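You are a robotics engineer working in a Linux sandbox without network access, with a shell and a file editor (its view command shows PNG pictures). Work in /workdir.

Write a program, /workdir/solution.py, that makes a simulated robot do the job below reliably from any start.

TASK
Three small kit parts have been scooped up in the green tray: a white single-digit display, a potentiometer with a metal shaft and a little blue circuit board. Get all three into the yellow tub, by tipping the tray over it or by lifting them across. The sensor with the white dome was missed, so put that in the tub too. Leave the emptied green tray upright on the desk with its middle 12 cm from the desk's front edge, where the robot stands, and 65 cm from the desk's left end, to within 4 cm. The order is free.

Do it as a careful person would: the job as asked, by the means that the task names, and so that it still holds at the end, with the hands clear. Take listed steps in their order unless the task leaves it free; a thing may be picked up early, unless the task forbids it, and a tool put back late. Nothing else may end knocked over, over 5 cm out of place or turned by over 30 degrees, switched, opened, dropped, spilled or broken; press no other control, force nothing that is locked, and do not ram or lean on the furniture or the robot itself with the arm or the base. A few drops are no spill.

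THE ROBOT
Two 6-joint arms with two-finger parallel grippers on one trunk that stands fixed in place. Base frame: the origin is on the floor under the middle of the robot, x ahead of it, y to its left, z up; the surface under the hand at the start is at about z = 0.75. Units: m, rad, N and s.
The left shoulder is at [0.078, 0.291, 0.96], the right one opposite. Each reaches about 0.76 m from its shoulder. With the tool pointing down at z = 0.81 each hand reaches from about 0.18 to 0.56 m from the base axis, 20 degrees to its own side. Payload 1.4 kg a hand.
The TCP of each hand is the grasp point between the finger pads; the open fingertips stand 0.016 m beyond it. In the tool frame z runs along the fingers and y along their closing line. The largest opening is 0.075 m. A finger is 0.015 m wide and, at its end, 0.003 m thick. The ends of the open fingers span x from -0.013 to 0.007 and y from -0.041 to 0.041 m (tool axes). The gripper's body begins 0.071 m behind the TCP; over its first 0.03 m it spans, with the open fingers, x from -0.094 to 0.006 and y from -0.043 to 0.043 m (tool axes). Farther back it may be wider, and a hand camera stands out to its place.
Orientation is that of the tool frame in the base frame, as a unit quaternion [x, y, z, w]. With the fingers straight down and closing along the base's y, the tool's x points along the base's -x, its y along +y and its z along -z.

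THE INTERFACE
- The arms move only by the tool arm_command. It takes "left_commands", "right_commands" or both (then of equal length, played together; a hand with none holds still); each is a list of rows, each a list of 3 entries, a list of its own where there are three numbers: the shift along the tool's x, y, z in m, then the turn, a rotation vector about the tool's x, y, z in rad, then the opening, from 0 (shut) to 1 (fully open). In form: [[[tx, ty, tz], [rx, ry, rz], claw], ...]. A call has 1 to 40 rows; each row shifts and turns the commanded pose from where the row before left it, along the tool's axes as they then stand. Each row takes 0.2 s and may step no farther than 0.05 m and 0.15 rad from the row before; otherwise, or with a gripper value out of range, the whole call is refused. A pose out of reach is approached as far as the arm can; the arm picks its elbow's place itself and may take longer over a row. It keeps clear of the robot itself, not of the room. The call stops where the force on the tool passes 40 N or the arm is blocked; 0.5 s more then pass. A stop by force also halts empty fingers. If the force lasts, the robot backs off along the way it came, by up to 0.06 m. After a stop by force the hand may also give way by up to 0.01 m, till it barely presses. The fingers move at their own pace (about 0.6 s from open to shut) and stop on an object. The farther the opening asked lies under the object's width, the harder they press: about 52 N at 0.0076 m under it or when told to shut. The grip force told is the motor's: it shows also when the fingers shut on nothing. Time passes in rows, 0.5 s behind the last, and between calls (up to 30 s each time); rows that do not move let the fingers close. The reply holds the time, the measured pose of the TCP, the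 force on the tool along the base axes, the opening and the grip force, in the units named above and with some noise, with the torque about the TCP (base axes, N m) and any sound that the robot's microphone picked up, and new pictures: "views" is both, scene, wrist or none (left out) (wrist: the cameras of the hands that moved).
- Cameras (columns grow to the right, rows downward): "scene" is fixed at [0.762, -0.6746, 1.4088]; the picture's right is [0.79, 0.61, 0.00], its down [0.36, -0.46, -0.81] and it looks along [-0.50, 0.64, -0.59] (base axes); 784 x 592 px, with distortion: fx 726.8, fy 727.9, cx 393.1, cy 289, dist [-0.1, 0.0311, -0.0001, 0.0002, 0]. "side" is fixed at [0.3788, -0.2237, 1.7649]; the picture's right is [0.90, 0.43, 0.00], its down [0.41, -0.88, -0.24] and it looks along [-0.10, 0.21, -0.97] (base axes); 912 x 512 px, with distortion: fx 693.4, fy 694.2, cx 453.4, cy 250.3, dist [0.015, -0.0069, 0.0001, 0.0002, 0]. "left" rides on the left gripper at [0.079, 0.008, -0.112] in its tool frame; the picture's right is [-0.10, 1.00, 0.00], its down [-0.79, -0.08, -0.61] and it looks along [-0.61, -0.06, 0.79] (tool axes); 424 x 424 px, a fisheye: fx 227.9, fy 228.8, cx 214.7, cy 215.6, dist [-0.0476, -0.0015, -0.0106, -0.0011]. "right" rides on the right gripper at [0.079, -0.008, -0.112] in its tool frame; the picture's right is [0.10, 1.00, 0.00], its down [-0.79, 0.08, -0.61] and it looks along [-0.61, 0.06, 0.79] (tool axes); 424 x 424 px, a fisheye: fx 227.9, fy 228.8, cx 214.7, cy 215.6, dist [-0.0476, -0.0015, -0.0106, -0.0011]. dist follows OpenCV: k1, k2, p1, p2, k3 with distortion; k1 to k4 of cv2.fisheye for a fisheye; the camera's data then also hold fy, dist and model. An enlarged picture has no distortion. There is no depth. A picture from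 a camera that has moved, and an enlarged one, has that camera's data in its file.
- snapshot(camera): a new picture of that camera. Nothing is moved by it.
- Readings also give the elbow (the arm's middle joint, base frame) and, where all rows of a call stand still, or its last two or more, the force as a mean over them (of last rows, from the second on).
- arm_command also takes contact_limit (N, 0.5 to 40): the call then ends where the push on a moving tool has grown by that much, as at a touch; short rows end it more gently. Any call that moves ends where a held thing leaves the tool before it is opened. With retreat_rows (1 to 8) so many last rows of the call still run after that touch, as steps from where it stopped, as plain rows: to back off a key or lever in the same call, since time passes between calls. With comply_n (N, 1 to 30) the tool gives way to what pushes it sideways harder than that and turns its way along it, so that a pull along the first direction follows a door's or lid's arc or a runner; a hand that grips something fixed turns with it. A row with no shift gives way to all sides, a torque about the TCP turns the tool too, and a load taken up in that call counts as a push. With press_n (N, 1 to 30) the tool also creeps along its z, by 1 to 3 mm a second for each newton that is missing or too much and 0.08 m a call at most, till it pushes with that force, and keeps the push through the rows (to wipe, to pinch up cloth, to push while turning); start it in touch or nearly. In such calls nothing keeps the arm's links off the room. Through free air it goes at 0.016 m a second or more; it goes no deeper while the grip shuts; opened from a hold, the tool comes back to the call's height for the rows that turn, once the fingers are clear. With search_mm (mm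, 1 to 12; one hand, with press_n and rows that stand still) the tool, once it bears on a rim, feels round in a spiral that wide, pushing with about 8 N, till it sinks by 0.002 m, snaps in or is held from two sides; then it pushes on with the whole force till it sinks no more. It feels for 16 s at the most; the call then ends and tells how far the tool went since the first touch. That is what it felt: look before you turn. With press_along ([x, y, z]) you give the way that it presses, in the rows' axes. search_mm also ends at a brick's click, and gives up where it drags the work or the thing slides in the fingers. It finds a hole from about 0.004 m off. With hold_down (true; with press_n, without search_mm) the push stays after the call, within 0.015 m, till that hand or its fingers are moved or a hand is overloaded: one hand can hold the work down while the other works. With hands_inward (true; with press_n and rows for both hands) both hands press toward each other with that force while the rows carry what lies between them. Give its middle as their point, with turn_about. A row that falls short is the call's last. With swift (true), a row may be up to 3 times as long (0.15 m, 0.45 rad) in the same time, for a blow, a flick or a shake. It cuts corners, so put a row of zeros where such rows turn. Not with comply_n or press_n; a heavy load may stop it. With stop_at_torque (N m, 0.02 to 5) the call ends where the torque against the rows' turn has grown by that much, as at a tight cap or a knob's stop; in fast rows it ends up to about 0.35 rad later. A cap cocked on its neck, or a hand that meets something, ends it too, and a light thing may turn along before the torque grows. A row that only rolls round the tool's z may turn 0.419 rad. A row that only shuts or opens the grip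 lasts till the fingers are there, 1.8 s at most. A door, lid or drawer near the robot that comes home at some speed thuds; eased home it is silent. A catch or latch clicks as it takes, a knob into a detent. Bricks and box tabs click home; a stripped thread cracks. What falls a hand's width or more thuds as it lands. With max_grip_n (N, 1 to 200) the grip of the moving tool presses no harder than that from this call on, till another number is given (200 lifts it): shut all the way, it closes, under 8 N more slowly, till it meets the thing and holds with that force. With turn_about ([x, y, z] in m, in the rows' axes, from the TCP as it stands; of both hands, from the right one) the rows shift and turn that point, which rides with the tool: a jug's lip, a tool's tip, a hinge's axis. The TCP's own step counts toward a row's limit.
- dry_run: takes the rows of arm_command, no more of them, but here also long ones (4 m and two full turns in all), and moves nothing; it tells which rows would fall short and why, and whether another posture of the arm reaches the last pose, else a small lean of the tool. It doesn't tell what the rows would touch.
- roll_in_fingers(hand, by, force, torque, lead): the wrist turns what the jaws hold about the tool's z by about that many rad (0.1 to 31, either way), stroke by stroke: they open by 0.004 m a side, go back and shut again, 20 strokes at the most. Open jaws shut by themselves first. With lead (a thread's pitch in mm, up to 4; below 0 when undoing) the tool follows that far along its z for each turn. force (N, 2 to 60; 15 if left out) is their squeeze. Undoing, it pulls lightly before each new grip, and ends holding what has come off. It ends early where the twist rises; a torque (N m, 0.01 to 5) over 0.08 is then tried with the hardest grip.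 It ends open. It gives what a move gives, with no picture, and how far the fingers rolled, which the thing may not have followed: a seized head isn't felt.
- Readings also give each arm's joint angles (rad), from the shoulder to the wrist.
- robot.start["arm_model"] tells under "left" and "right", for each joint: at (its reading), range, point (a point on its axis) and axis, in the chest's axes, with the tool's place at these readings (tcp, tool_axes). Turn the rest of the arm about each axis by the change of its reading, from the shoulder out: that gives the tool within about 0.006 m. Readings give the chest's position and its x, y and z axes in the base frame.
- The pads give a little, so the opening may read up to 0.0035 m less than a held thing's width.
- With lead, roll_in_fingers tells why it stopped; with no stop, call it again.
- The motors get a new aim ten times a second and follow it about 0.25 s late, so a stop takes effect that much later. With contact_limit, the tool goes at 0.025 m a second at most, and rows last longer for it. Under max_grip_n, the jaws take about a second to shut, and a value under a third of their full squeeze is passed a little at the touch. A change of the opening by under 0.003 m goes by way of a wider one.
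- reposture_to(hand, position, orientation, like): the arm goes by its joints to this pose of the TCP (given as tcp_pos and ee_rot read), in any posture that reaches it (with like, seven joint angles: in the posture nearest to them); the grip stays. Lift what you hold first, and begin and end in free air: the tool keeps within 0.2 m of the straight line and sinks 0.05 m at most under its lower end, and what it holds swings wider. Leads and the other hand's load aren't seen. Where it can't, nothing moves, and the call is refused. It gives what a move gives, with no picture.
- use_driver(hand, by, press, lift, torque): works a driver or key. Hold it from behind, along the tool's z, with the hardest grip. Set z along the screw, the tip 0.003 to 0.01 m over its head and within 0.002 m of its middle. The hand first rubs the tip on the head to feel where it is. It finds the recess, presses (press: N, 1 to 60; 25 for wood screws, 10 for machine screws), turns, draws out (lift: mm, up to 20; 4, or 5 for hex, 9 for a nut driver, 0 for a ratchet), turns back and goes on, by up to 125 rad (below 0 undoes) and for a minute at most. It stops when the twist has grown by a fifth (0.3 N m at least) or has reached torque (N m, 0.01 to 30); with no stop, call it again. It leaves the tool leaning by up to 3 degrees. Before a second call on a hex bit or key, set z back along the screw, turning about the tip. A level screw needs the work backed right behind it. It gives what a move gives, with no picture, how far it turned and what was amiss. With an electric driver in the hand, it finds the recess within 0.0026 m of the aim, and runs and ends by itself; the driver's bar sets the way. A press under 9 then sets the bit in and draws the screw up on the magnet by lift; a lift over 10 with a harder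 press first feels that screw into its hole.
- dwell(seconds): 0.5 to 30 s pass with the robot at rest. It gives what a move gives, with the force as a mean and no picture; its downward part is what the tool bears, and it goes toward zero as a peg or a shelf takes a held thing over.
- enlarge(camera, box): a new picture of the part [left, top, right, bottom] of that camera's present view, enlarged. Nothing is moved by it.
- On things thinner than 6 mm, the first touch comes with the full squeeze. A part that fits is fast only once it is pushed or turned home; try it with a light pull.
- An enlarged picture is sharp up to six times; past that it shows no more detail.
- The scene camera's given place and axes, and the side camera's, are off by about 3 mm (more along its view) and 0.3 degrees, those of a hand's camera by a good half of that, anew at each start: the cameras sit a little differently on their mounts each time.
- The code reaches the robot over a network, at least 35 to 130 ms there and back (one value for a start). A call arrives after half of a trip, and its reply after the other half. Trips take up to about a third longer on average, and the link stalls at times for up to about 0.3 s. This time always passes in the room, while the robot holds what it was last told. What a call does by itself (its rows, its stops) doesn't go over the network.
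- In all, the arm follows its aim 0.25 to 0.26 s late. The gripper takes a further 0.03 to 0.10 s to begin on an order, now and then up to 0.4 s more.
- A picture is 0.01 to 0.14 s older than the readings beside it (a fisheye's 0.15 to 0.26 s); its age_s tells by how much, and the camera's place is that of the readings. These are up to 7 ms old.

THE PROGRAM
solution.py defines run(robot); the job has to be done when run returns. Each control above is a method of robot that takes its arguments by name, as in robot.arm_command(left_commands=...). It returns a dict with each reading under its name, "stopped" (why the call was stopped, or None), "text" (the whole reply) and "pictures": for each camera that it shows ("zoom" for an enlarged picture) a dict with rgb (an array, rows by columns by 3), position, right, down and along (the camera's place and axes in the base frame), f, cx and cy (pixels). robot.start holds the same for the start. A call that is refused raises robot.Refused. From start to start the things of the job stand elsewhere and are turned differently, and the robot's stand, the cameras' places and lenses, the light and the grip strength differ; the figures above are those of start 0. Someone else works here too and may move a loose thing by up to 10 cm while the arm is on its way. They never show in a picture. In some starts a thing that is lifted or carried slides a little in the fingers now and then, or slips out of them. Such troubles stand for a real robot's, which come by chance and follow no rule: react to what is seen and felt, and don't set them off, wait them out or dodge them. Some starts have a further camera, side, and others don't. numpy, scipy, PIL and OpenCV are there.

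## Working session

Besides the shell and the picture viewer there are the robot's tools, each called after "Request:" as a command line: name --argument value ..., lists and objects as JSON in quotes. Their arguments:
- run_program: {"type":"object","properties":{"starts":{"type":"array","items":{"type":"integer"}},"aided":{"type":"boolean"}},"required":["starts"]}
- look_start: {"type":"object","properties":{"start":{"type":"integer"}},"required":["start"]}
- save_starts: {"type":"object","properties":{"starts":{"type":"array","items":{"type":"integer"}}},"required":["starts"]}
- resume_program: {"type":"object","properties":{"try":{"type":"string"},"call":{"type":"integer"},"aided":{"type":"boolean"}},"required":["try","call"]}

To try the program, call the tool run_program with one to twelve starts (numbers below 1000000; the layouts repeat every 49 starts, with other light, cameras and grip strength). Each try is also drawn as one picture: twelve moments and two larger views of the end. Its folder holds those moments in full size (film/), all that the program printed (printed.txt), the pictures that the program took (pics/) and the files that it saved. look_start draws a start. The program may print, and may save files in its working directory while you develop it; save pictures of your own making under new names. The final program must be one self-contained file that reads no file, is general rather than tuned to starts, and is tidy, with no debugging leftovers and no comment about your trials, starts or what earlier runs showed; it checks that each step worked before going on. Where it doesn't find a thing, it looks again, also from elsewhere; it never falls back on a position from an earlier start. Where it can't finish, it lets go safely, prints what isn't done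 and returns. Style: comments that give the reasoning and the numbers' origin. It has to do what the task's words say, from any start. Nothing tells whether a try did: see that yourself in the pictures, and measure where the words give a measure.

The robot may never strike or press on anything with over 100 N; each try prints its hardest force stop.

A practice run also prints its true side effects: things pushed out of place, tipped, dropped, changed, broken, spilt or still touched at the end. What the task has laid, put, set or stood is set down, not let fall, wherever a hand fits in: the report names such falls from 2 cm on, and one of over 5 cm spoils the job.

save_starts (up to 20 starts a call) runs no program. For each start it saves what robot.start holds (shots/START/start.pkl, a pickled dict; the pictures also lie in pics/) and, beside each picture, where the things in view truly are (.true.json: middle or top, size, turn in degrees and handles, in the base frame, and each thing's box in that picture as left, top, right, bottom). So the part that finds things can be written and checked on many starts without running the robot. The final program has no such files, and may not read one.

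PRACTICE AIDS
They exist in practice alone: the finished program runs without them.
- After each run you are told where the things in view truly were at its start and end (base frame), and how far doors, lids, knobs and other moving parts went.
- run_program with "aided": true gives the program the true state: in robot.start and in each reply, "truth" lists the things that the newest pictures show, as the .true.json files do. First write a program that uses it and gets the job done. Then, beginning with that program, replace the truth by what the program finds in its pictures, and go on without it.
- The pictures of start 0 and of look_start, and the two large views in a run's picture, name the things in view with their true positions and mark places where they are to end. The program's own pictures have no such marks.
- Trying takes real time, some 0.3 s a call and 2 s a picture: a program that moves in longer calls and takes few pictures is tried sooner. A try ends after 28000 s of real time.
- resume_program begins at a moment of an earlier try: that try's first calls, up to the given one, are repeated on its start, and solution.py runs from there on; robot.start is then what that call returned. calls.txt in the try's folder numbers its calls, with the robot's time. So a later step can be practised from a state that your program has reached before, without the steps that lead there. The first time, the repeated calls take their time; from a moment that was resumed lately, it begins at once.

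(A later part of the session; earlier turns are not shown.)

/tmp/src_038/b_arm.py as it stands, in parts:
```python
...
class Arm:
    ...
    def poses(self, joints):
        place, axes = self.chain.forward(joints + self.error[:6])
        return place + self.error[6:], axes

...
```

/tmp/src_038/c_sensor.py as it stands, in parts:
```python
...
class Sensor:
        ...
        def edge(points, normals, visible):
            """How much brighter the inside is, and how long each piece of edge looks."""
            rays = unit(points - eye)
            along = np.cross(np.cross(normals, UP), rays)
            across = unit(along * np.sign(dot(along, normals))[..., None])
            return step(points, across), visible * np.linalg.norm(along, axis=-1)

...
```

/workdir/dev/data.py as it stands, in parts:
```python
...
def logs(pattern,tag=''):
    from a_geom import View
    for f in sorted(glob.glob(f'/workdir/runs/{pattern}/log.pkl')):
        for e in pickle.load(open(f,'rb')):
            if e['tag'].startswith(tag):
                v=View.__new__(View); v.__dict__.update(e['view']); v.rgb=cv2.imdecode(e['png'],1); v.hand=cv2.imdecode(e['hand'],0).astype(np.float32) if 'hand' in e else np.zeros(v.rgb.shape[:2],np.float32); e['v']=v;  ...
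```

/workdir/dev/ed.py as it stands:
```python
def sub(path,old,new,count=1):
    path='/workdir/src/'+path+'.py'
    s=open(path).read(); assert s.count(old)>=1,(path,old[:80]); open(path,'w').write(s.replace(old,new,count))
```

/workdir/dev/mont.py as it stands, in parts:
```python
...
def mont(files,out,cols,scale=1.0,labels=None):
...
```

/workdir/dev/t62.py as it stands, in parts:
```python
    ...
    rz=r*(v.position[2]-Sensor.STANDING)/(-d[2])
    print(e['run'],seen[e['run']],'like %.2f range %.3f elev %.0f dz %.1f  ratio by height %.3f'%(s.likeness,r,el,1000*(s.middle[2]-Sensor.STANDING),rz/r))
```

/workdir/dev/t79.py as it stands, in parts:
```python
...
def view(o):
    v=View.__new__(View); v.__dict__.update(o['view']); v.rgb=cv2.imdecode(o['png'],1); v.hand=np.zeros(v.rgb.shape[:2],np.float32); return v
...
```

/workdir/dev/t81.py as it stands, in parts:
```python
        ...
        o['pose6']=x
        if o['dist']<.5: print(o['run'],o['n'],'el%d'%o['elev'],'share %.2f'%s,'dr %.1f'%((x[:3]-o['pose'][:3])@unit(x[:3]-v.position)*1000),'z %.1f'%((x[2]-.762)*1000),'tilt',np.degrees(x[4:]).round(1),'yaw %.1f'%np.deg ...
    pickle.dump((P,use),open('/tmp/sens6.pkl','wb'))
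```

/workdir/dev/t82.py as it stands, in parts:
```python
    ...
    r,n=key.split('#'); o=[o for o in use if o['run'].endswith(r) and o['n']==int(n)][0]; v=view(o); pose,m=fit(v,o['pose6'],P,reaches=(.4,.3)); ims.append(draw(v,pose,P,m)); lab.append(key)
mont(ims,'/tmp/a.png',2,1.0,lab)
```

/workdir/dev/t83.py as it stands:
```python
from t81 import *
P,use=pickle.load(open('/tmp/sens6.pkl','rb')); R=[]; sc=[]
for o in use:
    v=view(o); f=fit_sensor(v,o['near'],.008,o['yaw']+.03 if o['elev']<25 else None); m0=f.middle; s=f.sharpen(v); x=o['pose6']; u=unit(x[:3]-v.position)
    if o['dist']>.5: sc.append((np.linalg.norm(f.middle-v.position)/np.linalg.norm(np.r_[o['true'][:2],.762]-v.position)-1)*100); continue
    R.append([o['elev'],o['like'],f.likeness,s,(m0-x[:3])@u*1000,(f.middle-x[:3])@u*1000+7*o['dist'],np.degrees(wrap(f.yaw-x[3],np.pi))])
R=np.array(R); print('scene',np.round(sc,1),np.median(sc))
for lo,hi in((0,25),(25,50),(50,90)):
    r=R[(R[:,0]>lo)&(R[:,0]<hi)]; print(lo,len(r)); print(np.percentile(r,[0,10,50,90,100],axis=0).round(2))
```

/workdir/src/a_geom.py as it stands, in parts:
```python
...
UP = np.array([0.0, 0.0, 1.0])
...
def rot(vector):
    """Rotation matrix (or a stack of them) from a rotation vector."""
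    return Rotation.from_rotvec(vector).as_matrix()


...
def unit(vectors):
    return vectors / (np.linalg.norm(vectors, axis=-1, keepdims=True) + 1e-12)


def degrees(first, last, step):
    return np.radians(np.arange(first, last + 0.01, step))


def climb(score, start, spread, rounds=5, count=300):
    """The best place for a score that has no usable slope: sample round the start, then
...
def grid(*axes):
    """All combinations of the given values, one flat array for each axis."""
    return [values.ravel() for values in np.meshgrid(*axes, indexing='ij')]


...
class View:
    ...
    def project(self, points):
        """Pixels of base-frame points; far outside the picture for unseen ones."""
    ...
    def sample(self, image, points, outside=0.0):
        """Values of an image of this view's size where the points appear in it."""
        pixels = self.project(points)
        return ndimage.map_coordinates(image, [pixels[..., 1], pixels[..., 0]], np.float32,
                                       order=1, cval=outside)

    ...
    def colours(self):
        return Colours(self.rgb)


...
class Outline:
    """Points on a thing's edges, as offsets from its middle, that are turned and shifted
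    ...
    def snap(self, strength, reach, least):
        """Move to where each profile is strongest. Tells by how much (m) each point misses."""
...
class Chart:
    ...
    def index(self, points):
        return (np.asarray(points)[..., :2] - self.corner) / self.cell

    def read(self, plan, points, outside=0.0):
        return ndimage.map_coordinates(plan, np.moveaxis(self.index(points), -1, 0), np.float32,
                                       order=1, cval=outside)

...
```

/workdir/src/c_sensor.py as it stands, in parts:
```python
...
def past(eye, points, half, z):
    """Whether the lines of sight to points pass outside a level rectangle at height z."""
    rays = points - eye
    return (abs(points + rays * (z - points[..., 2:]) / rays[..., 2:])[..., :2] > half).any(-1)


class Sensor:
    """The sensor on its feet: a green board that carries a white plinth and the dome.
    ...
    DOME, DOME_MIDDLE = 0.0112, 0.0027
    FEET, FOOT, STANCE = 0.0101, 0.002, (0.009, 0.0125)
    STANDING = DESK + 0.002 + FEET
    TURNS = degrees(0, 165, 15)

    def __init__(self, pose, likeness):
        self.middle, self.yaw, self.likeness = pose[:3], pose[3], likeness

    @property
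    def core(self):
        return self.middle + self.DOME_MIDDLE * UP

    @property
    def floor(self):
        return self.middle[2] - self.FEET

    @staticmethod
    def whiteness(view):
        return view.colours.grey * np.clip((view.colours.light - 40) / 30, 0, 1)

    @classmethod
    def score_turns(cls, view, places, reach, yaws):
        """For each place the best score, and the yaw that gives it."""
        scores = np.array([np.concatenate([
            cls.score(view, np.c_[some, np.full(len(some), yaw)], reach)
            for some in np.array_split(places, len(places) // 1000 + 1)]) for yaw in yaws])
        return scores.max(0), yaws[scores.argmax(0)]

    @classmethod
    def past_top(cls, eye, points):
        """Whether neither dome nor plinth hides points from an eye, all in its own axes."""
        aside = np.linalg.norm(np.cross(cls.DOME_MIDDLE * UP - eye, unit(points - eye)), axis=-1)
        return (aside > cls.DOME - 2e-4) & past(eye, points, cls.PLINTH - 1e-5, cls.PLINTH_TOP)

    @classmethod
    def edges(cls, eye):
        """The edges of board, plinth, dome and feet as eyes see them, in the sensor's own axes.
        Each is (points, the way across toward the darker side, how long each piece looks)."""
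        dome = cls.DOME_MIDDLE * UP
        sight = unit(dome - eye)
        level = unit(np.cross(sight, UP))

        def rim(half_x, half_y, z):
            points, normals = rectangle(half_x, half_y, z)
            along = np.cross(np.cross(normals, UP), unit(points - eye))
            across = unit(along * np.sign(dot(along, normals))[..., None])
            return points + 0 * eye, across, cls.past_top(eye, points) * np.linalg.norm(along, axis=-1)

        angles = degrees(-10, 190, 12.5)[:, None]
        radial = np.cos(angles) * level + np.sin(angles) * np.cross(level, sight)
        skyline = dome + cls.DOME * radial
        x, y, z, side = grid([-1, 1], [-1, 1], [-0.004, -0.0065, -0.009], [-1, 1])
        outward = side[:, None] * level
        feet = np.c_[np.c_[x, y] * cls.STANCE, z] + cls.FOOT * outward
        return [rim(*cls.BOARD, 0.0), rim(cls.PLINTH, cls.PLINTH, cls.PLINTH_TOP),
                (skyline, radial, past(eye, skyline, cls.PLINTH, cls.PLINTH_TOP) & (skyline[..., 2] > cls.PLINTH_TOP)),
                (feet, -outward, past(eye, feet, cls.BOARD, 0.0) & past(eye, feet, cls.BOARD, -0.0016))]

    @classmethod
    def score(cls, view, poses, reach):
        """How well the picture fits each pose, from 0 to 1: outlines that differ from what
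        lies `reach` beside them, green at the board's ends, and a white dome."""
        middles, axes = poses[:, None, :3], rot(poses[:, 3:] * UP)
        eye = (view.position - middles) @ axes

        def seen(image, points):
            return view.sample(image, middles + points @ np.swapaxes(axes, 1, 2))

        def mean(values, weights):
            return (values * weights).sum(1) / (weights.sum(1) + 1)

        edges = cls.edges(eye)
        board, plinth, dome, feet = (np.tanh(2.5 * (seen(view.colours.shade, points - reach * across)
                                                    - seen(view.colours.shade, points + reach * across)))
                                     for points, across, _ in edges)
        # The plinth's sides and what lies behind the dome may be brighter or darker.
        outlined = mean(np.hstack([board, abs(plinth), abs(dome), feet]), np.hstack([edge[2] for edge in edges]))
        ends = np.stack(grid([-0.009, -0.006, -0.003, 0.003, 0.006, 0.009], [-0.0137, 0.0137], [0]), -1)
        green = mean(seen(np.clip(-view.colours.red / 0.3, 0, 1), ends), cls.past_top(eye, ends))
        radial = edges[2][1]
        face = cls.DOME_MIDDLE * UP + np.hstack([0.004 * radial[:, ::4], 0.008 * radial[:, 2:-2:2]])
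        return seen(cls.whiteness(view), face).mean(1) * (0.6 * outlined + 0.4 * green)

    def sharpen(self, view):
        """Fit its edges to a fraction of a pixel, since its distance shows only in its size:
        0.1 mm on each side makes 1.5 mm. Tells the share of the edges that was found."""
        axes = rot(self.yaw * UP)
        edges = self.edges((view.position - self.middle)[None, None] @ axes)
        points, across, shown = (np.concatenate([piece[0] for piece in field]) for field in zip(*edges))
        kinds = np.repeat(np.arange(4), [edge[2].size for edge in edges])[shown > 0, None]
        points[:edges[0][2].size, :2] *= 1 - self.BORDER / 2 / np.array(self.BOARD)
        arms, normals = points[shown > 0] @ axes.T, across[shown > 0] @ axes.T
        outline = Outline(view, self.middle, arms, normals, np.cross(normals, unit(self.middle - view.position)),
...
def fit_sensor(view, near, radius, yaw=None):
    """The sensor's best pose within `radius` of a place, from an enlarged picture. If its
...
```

```bash
cd /workdir/dev; cat > t86.py <<'E'
from t13 import *
import warnings; warnings.simplefilter('ignore')
ims=[];lab=[]
for pat in sys.argv[1:]:
  for e in logs(pat,'final'):
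    v=e['v']; p,ax=e['pose']; S=Sensor(np.r_[e['sensor'][0],e['sensor'][1]],1)
    F=fit_sensor(v,S.middle,.008,S.yaw); c=F.middle; sh=F.sharpen(v)
    print(e['run'],e['n'],'like %.2f share %.2f'%(F.likeness,sh),'coarse',((c-S.middle)@ax*1000).round(1),'sharp',((F.middle-S.middle)@ax*1000).round(1),'yaw %.1f'%np.degrees(F.yaw-S.yaw),'core',((F.core-p)@ax*1000).round(1),'elev %.0f'%np.degrees(np.arcsin(unit(v.position-S.middle)[2])))
    im=np.ascontiguousarray(v.rgb[...,::-1]); im=np.uint8(255*(im/255)**.6); A=rot(F.yaw*UP)
    for pts,_,w in F.edges((v.position-F.middle)[None,None]@A):
        for q in v.project(F.middle+pts[0][w[0]>0]@A.T): cv2.circle(im,tuple(np.int32(q)),2,(0,0,255),-1)
    ims.append(cv2.resize(im[::-1,::-1],(500,500))); lab.append(str(e['n']))
mont(ims[:6],'/tmp/a.png',3,1.0,lab[:6])
E
python t86.py 040* 041_start0 038_start0
```

```text
040_start0 56 like 0.14 share 0.38 coarse [-0.4 -1.6 -0.1] sharp [-1.2 -1.2  1.6] yaw 0.1 core [ 5.1 -1.8 11.4] elev 7
040_start0 80 like 0.11 share 0.41 coarse [-0.1 -2.3  0.1] sharp [-0.7 -1.8  1.7] yaw 0.3 core [ 3.  -2.6 13.3] elev 7
040_start0 104 like 0.11 share 0.26 coarse [-2.3 -2.8 -1.1] sharp [-2.3 -2.8 -1.1] yaw -0.0 core [ 4.6 -3.4 11. ] elev 8
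041_start0 55 like 0.22 share 0.40 coarse [ 0.7 -2.4  0.5] sharp [ 0.8 -2.3  0.6] yaw -0.2 core [ 9.5 -4.2  6.7] elev 8
041_start0 79 like 0.22 share 0.45 coarse [ 0.9 -2.1  0.6] sharp [ 0.3 -1.7  1.6] yaw 0.1 core [ 6.7 -2.6 11.3] elev 7
041_start0 104 like 0.17 share 0.40 coarse [ 0.  -0.3  0. ] sharp [-0.5 -0.1  1. ] yaw 0.1 core [ 1.8 -1.4 14.6] elev 7
041_start0 127 like 0.24 share 0.43 coarse [ 0.5 -1.7  0.4] sharp [ 0.6 -1.6  0.4] yaw -0.3 core [10.6 -3.4  4.5] elev 8
041_start0 146 like 0.31 share 0.44 coarse [ 0.9 -2.1  0.6] sharp [ 0.3 -2.   2. ] yaw -0.1 core [12.1 -3.7  9.2] elev 9
041_start0 183 like 0.36 share 0.44 coarse [ 1.4 -1.5  0.8] sharp [ 0.1 -1.6  2.7] yaw -0.2 core [ 8.3 -3.9 12.5] elev 8
041_start0 206 like 0.17 share 0.42 coarse [ 0.7 -2.5  0.6] sharp [ 0.7 -2.2  0.6] yaw 0.0 core [ 5.  -2.8 12.2] elev 7
041_start0 229 like 0.28 share 0.44 coarse [ 1.1 -2.2  0.7] sharp [ 1.4 -2.2  0.1] yaw -0.2 core [ 7.8 -3.7 12.1] elev 8
041_start0 252 like 0.22 share 0.48 coarse [ 1.3 -2.5  0.9] sharp [ 1.4 -2.5  0.4] yaw -0.6 core [ 9.5 -4.5  7.8] elev 8
041_start0 273 like 0.26 share 0.64 coarse [-0.3  0.  -0.2] sharp [-0.  -0.  -0.5] yaw -0.3 core [ 8.3 -1.4  7.3] elev 8
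041_start0 291 like 0.31 share 0.39 coarse [ 1.5 -2.4  1. ] sharp [ 1.6 -2.3  1.1] yaw -0.5 core [12.7 -4.5  8.7] elev 7
038_start0 57 like 0.20 share 0.35 coarse [3.2 0.8 1.9] sharp [ 8.5  1.  -5.9] yaw -3.1 core [10.9 -1.4 -0.3] elev 5
038_start0 77 like 0.14 share 0.27 coarse [1.3 0.1 0.7] sharp [1.3 0.1 0.7] yaw 0.0 core [ 8.2 -0.9  6.6] elev 6
038_start0 98 like 0.11 share 0.32 coarse [2.2 0.6 1.1] sharp [2.2 0.6 1.1] yaw 0.0 core [11.7 -1.4  6.6] elev 7
038_start0 115 like 0.16 share 0.25 coarse [1.  1.7 0.5] sharp [1.  1.7 0.5] yaw 0.0 core [3.1 0.4 8.6] elev 5
038_start0 155 like 0.11 share 0.41 coarse [ 2.1 -1.8  1.3] sharp [-1.6 -1.3  7.8] yaw 1.3 core [ 3.7 -2.9 15.2] elev 6
038_start0 176 like 0.11 share 0.45 coarse [ 1.8 -0.3  0.9] sharp [-2.4  0.2  8.5] yaw -0.0 core [ 8.  -1.7 16.9] elev 7
038_start0 193 like 0.14 share 0.53 coarse [ 0.2 -0.5  0.2] sharp [-3.4  0.2  7.3] yaw 1.8 core [ 0.  -0.1 16.9] elev 6
```

View /tmp/a.png

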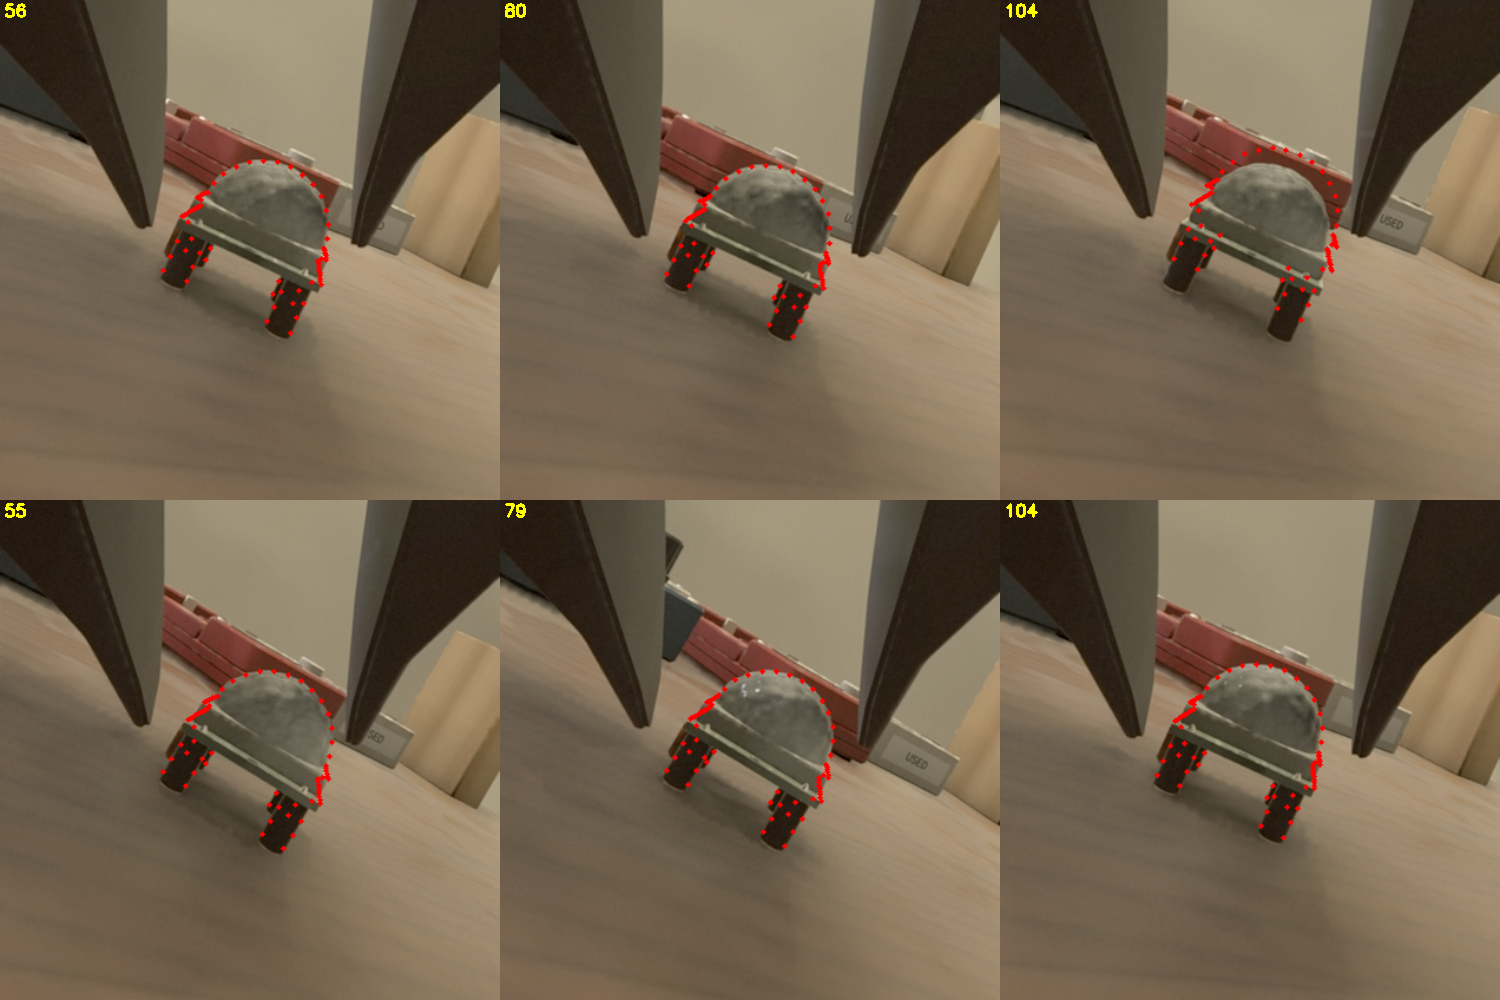

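```bash
cd /workdir/dev; tail -22 ../runs/042_start1006/notes.txt | cut -c1-170; python - <<'E'
from ed import sub
sub('c_sensor','''        aside = np.linalg.norm(np.cross(cls.DOME_MIDDLE * UP - eye, unit(points - eye)), axis=-1)
        return (aside > cls.DOME - 2e-4) & past(eye, points, cls.PLINTH - 1e-5, cls.PLINTH_TOP)
''','''        offsets, rays = points - cls.DOME_MIDDLE * UP, unit(points - eye)
        nearest = offsets - rays * np.maximum(dot(offsets, rays), 0)[..., None]
        return ((np.linalg.norm(nearest, axis=-1) > cls.DOME - 2e-4)
                & past(eye, points, cls.PLINTH - 1e-5, cls.PLINTH_TOP))
''')
E
python t83.py; python t86.py 040* 041_start0 038_start0
```

```text
 59.7 #33    MOVED motion sensor [ 0.723 -0.059  0.766] -> [ 0.715 -0.062  0.782] -34.0 2
 66.7 #37    MOVED motion sensor [ 0.717 -0.061  0.838] -> [ 0.489 -0.108  0.89 ] -75.0 45
 72.2 #40    MOVED motion sensor [ 0.489 -0.108  0.89 ] -> [ 0.718 -0.057  0.825] -33.0 6
 73.4 #41    MOVED motion sensor [ 0.718 -0.057  0.825] -> [ 0.714 -0.061  0.835] -33.0 6
 76.9 #43    MOVED motion sensor [ 0.712 -0.063  0.775] -> [ 0.723 -0.061  0.765] -33.0 7
 79.5 #44   fingers 0.0412 0.0413
 88.2 #51   fit_sensor [ 0.7204 -0.0595  0.7626] 0.86
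 88.2 #51   sharp 0.76 [ 0.723  -0.0611  0.7625] 148.3
 88.2 #51 sight 0.86 [ 0.7223 -0.0607  0.7624] 148.0
 94.1 #54   fit_sensor [ 0.7223 -0.0607  0.7624] 0.51
 94.1 #54   sharp 0.42 [ 0.7236 -0.0632  0.7623] 148.3
 94.1 #54 sight 0.51 [ 0.7233 -0.0626  0.7623] 148.0
100.6 #58 approach right 0.7  19.4 y  26 t 57 r -23 o 38.5 err [ 0.6 -0.5  0.1] bend 0.36
103.0 #59    MOVED motion sensor [ 0.724 -0.061  0.764] -> [ 0.731 -0.054  0.765] -20.0 4
103.0 #59   fingers 0.0 0.0254
104.5 #60    MOVED motion sensor [ 0.731 -0.054  0.765] -> [ 0.724 -0.056  0.782] -22.0 9
111.6 #64    MOVED motion sensor [ 0.723 -0.057  0.835] -> [ 0.497 -0.104  0.878] -66.0 44
116.6 #67    MOVED motion sensor [ 0.497 -0.104  0.879] -> [ 0.733 -0.054  0.763] 63.0 141
116.6 #67    TEXT stopped in row 16 (right hand): the held thing left the tool; the commanded pose is now the measured one ['stopped in row 16 (right hand): the held thin
116.6 #67 == recover
118.2 #68   fingers 0.0 0.0
123.9 #73 survey [-0.6 -1.2] 0.1 [-0.4 -1.3] -0.2
scene [-1.  -0.8  0.4 -2.5 -0.2 -0.4  0.6 -0.1  0.5  0.2  0.  -0.8 -1.   0.2 -0.9 -1.   0.5 -1. ] -0.3432318724901351
0 39
[[12.87  0.43  0.47  0.4  -9.21 -1.22 -0.53]
 [16.36  0.45  0.54  0.45 -7.69 -0.84 -0.25]
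 [18.52  0.5   0.61  0.51 -5.3  -0.35  0.07]
 [22.06  0.6   0.68  0.6  -0.76  0.15  0.38]
 [23.99  0.64  0.72  0.61  1.13  0.47  0.72]]
25 38
[[ 30.58   0.53   0.53   0.41 -11.65  -5.9   -0.7 ]
 [ 33.74   0.76   0.77   0.55  -9.88  -1.1   -0.17]
 [ 36.82   0.81   0.82   0.64  -8.59  -0.66  -0.05]
 [ 39.76   0.85   0.84   0.68  -5.71  -0.05   0.07]
 [ 45.12   0.85   0.85   0.72  -3.77   0.24   0.26]]
50 6
[[53.07  0.41  0.41  0.   -3.85 -0.44 -0.55]
 [61.45  0.53  0.53  0.19 -2.71 -0.24 -0.45]
 [73.68  0.87  0.87  0.55 -0.44  0.31 -0.04]
 [76.38  0.89  0.88  0.68  3.45  4.67  0.17]
 [76.8   0.9   0.89  0.69  6.63  8.11  0.24]]
040_start0 56 like 0.15 share 0.39 coarse [-0.4 -1.6 -0.1] sharp [-1.4 -1.3  1.9] yaw 0.1 core [ 4.9 -1.9 11.7] elev 7
040_start0 80 like 0.11 share 0.40 coarse [-0.1 -2.2  0.1] sharp [-1.  -1.9  2. ] yaw 0.1 core [ 2.7 -2.7 13.6] elev 7
040_start0 104 like 0.09 share 0.00 coarse [-2.3 -2.8 -1.1] sharp [-2.3 -2.8 -1.1] yaw -0.0 core [ 4.6 -3.4 11. ] elev 8
041_start0 55 like 0.22 share 0.36 coarse [ 0.7 -2.4  0.5] sharp [ 0.4 -2.4  1.1] yaw -0.1 core [ 9.1 -4.2  7.3] elev 8
041_start0 79 like 0.22 share 0.41 coarse [ 0.9 -2.1  0.6] sharp [-0.1 -1.7  2.2] yaw -0.0 core [ 6.3 -2.6 11.8] elev 7
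041_start0 104 like 0.18 share 0.38 coarse [ 0.  -0.4  0. ] sharp [-0.9 -0.1  1.5] yaw 0.3 core [ 1.5 -1.3 15.1] elev 7
041_start0 127 like 0.25 share 0.40 coarse [ 0.7 -1.8  0.5] sharp [ 0.5 -1.6  0.5] yaw -0.3 core [10.5 -3.4  4.6] elev 8
041_start0 146 like 0.32 share 0.45 coarse [ 0.9 -2.1  0.6] sharp [ 0.3 -2.   2.1] yaw -0.0 core [12.1 -3.6  9.3] elev 9
041_start0 183 like 0.36 share 0.49 coarse [ 1.3 -1.6  0.8] sharp [ 0.1 -1.6  2.8] yaw -0.5 core [ 8.3 -4.  12.5] elev 8
041_start0 206 like 0.17 share 0.38 coarse [ 0.7 -2.5  0.6] sharp [ 0.2 -2.3  1.5] yaw 0.0 core [ 4.5 -2.8 13.1] elev 7
041_start0 229 like 0.28 share 0.39 coarse [ 1.1 -2.2  0.7] sharp [ 1.3 -2.3  0.3] yaw -0.4 core [ 7.7 -3.8 12.4] elev 8
041_start0 252 like 0.23 share 0.44 coarse [ 1.3 -2.5  0.9] sharp [ 1.3 -2.4  0.5] yaw -0.4 core [ 9.4 -4.4  7.9] elev 8
041_start0 273 like 0.13 share 0.19 coarse [-2.5 -1.5 -1.3] sharp [-2.5 -1.5 -1.3] yaw -0.0 core [ 5.8 -2.9  6.5] elev 8
041_start0 291 like 0.33 share 0.38 coarse [ 1.6 -2.4  1. ] sharp [ 1.5 -2.3  1.2] yaw -0.5 core [12.7 -4.5  8.7] elev 7
038_start0 57 like 0.24 share 0.26 coarse [3.3 0.8 1.9] sharp [3.3 0.8 1.9] yaw 0.0 core [ 5.7 -1.6  7.6] elev 5
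038_start0 77 like 0.16 share 0.42 coarse [1.3 0.1 0.7] sharp [-3.3  0.6 10.2] yaw -3.2 core [ 3.5 -0.4 16. ] elev 6
038_start0 98 like 0.14 share 0.25 coarse [2.  0.4 1. ] sharp [2.  0.4 1. ] yaw 0.0 core [11.4 -1.7  6.5] elev 7
038_start0 115 like 0.21 share 0.30 coarse [1.1 1.7 0.5] sharp [1.1 1.7 0.5] yaw 0.0 core [3.2 0.4 8.7] elev 5
038_start0 155 like 0.13 share 0.36 coarse [ 1.9 -2.1  1.2] sharp [-2.  -1.4  8.3] yaw 1.2 core [ 3.4 -2.9 15.7] elev 6
038_start0 176 like 0.13 share 0.37 coarse [ 1.8 -0.3  0.9] sharp [-2.7  0.2  8.9] yaw 0.1 core [ 7.7 -1.7 17.3] elev 7
038_start0 193 like 0.16 share 0.46 coarse [ 0.2 -0.5  0.2] sharp [-3.8  0.2  7.9] yaw 1.7 core [-0.4 -0.  17.5] elev 6
```

```bash
cd /workdir/dev; python - <<'E'
s=open('/workdir/src/c_sensor.py').read()
a=s.index("    @classmethod\n    def score(cls"); b=s.index("    @property\n    def cloud")
s=s[:a]+'''    @classmethod
    def score(cls, view, poses, reach, coloured=True):
        """How well the picture fits each pose, from 0 to 1: outlines that differ from what
        lies `reach` beside them, and if `coloured`, green at the board's ends and a white dome."""
        middles, axes = poses[:, None, :3], rot(poses[:, 3:] * UP)
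        eye = (view.position - middles) @ axes

        def seen(image, points):
            return view.sample(image, middles + points @ np.swapaxes(axes, 1, 2))

        def mean(values, weights):
            return (values * weights).sum(1) / (weights.sum(1) + 1)

        edges = cls.edges(eye)
        board, plinth, dome, feet = (np.tanh(2.5 * (seen(view.colours.shade, points - reach * across)
                                                    - seen(view.colours.shade, points + reach * across)))
                                     for points, across, _ in edges)
        # The plinth's sides and what lies behind the dome may be brighter or darker.
        outlined = mean(np.hstack([board, abs(plinth), abs(dome), feet]), np.hstack([edge[2] for edge in edges]))
        if not coloured:
            return outlined
        ends = np.stack(grid([-0.009, -0.006, -0.003, 0.003, 0.006, 0.009], [-0.0137, 0.0137], [0]), -1)
        green = mean(seen(np.clip(-view.colours.red / 0.3, 0, 1), ends), cls.past_top(eye, ends))
        radial = edges[2][1]
        face = cls.DOME_MIDDLE * UP + np.hstack([0.004 * radial[:, ::4], 0.008 * radial[:, 2:-2:2]])
        return seen(cls.whiteness(view), face).mean(1) * (0.6 * outlined + 0.4 * green)

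    def sharpened(self, view):
        """The sensor with its edges fitted to a fraction of a pixel, or None. Its distance
        shows only in its size: 0.1 mm on each side makes 1.5 mm."""
        axes, sight = rot(self.yaw * UP), unit(self.middle - view.position)
        edges = self.edges((view.position - self.middle)[None, None] @ axes)
        points, across, lengths = (np.concatenate([piece[0] for piece in field]) for field in zip(*edges))
        kinds = np.repeat(np.arange(4), [edge[2].size for edge in edges])
        points[kinds == 0, :2] *= 1 - self.BORDER / 2 / np.array(self.BOARD)
        shown = lengths > 0
        normals = across[shown] @ axes.T
        outline = Outline(view, self.middle, points[shown] @ axes.T, normals, np.cross(normals, sight),
                          [0.03, 0.03, 0.1, 0.02, 0.02, 0.02])
        # In red light the green is dark, so the board's white border is a bright line.
        light = ndimage.gaussian_filter(np.sqrt(np.float32(view.rgb[..., 0])), 0.7)
        best_share, best = 0.35, None
        for farther in (0.0, 0.006, -0.006, 0.012):
            outline.motion = np.r_[0, 0, 0, farther * sight]
            for reach in (0.0012, 0.0008, 0.0005, 0.0003):
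                at = partial(outline.profiles, light, reach)
                step, line = at(-0.00012) - at(0.00012), at(0.0) - (at(-0.00035) + at(0.00035)) / 2
                misses = outline.snap(np.choose(kinds[shown, None], [line, step, abs(step), step]), reach, 0.25)
            share = np.average(misses < 0.0001, weights=lengths[shown])
            if share > best_share:
                best_share, best = share, Sensor(np.r_[self.middle + outline.motion[3:],
                                                       self.yaw + outline.motion[2]], share)
        return best

    def tracked(self, view):
        """The sensor within a few millimetres of this place, or None. Between the fingers it
        lies in their shade, so only its outline counts."""
        sight = unit(self.middle - view.position)
        level = unit(np.cross(sight, UP))
        spread, pose = np.c_[[level, np.cross(level, sight)], [0, 0]], np.r_[self.middle, self.yaw]
        for reach, scale in ((0.0007, 0.002), (0.00035, 0.0004)):
            pose, likeness = climb(lambda poses: self.score(view, poses, reach, False), pose, scale * spread, 3)
        return Sensor(pose, likeness).sharpened(view)

'''+s[b:]
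open('/workdir/src/c_sensor.py','w').write(s)
s=open('t83.py').read().replace("s=f.sharpen(v);","l0=f.likeness; g=f.sharpened(v); s=g.likeness if g else 0; f=g or f;").replace("o['like'],f.likeness","o['like'],l0"); open('t83.py','w').write(s)
s=open('t86.py').read().replace("F=fit_sensor(v,S.middle,.008,S.yaw); c=F.middle; sh=F.sharpen(v)","F=S.tracked(v); sh=F.likeness if F else 0; F=F or S").replace("'like %.2f share %.2f'%(F.likeness,sh),'coarse',((c-S.middle)@ax*1000).round(1),","'share %.2f'%sh,"); open('t86.py','w').write(s)
E
python t83.py; time python t86.py 040* 041_start0 038_start0
```

```text
scene [-1.  -0.3  0.3 -1.  -0.3 -0.4  0.6 -0.1  0.4  0.2  0.  -0.9 -1.   0.  -0.9 -1.   0.5 -0.7] -0.2976122524422309
0 39
[[12.87  0.43  0.47  0.45 -9.21 -1.16 -0.76]
 [16.36  0.45  0.54  0.51 -7.69 -0.83 -0.25]
 [18.52  0.5   0.61  0.57 -5.3  -0.35  0.04]
 [22.06  0.6   0.68  0.62 -0.76  0.2   0.53]
 [23.99  0.64  0.72  0.67  1.13  0.53  0.91]]
25 38
[[ 30.58   0.53   0.53   0.51 -11.65  -1.24  -0.22]
 [ 33.74   0.76   0.77   0.57  -9.88  -1.    -0.13]
 [ 36.82   0.81   0.82   0.63  -8.59  -0.61  -0.04]
 [ 39.76   0.85   0.84   0.69  -5.71  -0.05   0.07]
 [ 45.12   0.85   0.85   0.71  -3.77   0.16   0.22]]
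50 6
[[53.07  0.41  0.41  0.   -3.85 -0.42 -0.55]
 [61.45  0.53  0.53  0.19 -2.71 -0.16 -0.44]
 [73.68  0.87  0.87  0.56 -0.44  0.18 -0.01]
 [76.38  0.89  0.88  0.7   3.45  4.6   0.19]
 [76.8   0.9   0.89  0.7   6.63  8.11  0.25]]
040_start0 56 share 0.57 sharp [-1.1 -1.3  1.4] yaw 0.2 core [ 5.2 -1.9 11.2] elev 7
040_start0 80 share 0.54 sharp [-1.  -1.8  2.1] yaw 0.2 core [ 2.7 -2.6 13.7] elev 7
040_start0 104 share 0.54 sharp [-0.3 -1.7  0.9] yaw -0.3 core [ 6.6 -2.3 13. ] elev 8
041_start0 55 share 0.54 sharp [ 0.9 -2.3  0.4] yaw -0.1 core [ 9.6 -4.2  6.6] elev 8
041_start0 79 share 0.57 sharp [-0.  -1.7  2.2] yaw 0.0 core [ 6.3 -2.6 11.8] elev 7
041_start0 104 share 0.57 sharp [-0.9 -0.1  1.6] yaw 0.3 core [ 1.4 -1.3 15.2] elev 7
041_start0 127 share 0.56 sharp [ 0.6 -1.6  0.5] yaw -0.2 core [10.6 -3.4  4.5] elev 8
041_start0 146 share 0.58 sharp [ 0.2 -2.   2.2] yaw -0.1 core [12.1 -3.7  9.4] elev 9
041_start0 183 share 0.65 sharp [ 0.1 -1.6  2.8] yaw -0.5 core [ 8.3 -4.  12.5] elev 8
041_start0 206 share 0.51 sharp [ 0.2 -2.3  1.4] yaw 0.0 core [ 4.5 -2.8 13.1] elev 7
041_start0 229 share 0.52 sharp [ 1.2 -2.2  0.3] yaw 0.6 core [ 7.7 -3.7 12.4] elev 8
041_start0 252 share 0.46 sharp [ 1.3 -2.4  0.5] yaw -0.6 core [ 9.5 -4.5  7.9] elev 8
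041_start0 273 share 0.54 sharp [-0.1 -0.  -0.4] yaw -0.2 core [ 8.2 -1.4  7.4] elev 8
041_start0 291 share 0.54 sharp [ 1.5 -2.3  1.2] yaw -0.5 core [12.6 -4.5  8.7] elev 7
038_start0 57 share 0.40 sharp [-0.9  1.   9.1] yaw 2.0 core [ 1.5 -1.4 14.7] elev 5
038_start0 77 share 0.55 sharp [-3.8  1.6 10. ] yaw 2.0 core [ 3.   0.6 15.9] elev 6
038_start0 98 share 0.55 sharp [-3.3  0.3 12.6] yaw -0.2 core [ 6.1 -1.8 18.1] elev 7
038_start0 115 share 0.54 sharp [-4.3  1.5 11.6] yaw -0.3 core [-2.2  0.2 19.7] elev 5
038_start0 155 share 0.50 sharp [-2.  -1.3  8.4] yaw 1.3 core [ 3.3 -2.9 15.9] elev 6
038_start0 176 share 0.51 sharp [-2.7  0.2  9. ] yaw 0.0 core [ 7.7 -1.7 17.3] elev 7
038_start0 193 share 0.61 sharp [-3.8  0.2  7.9] yaw 1.8 core [-0.4 -0.  17.5] elev 6
real	0m7.167s
user	0m7.283s
sys	0m0.100s
```

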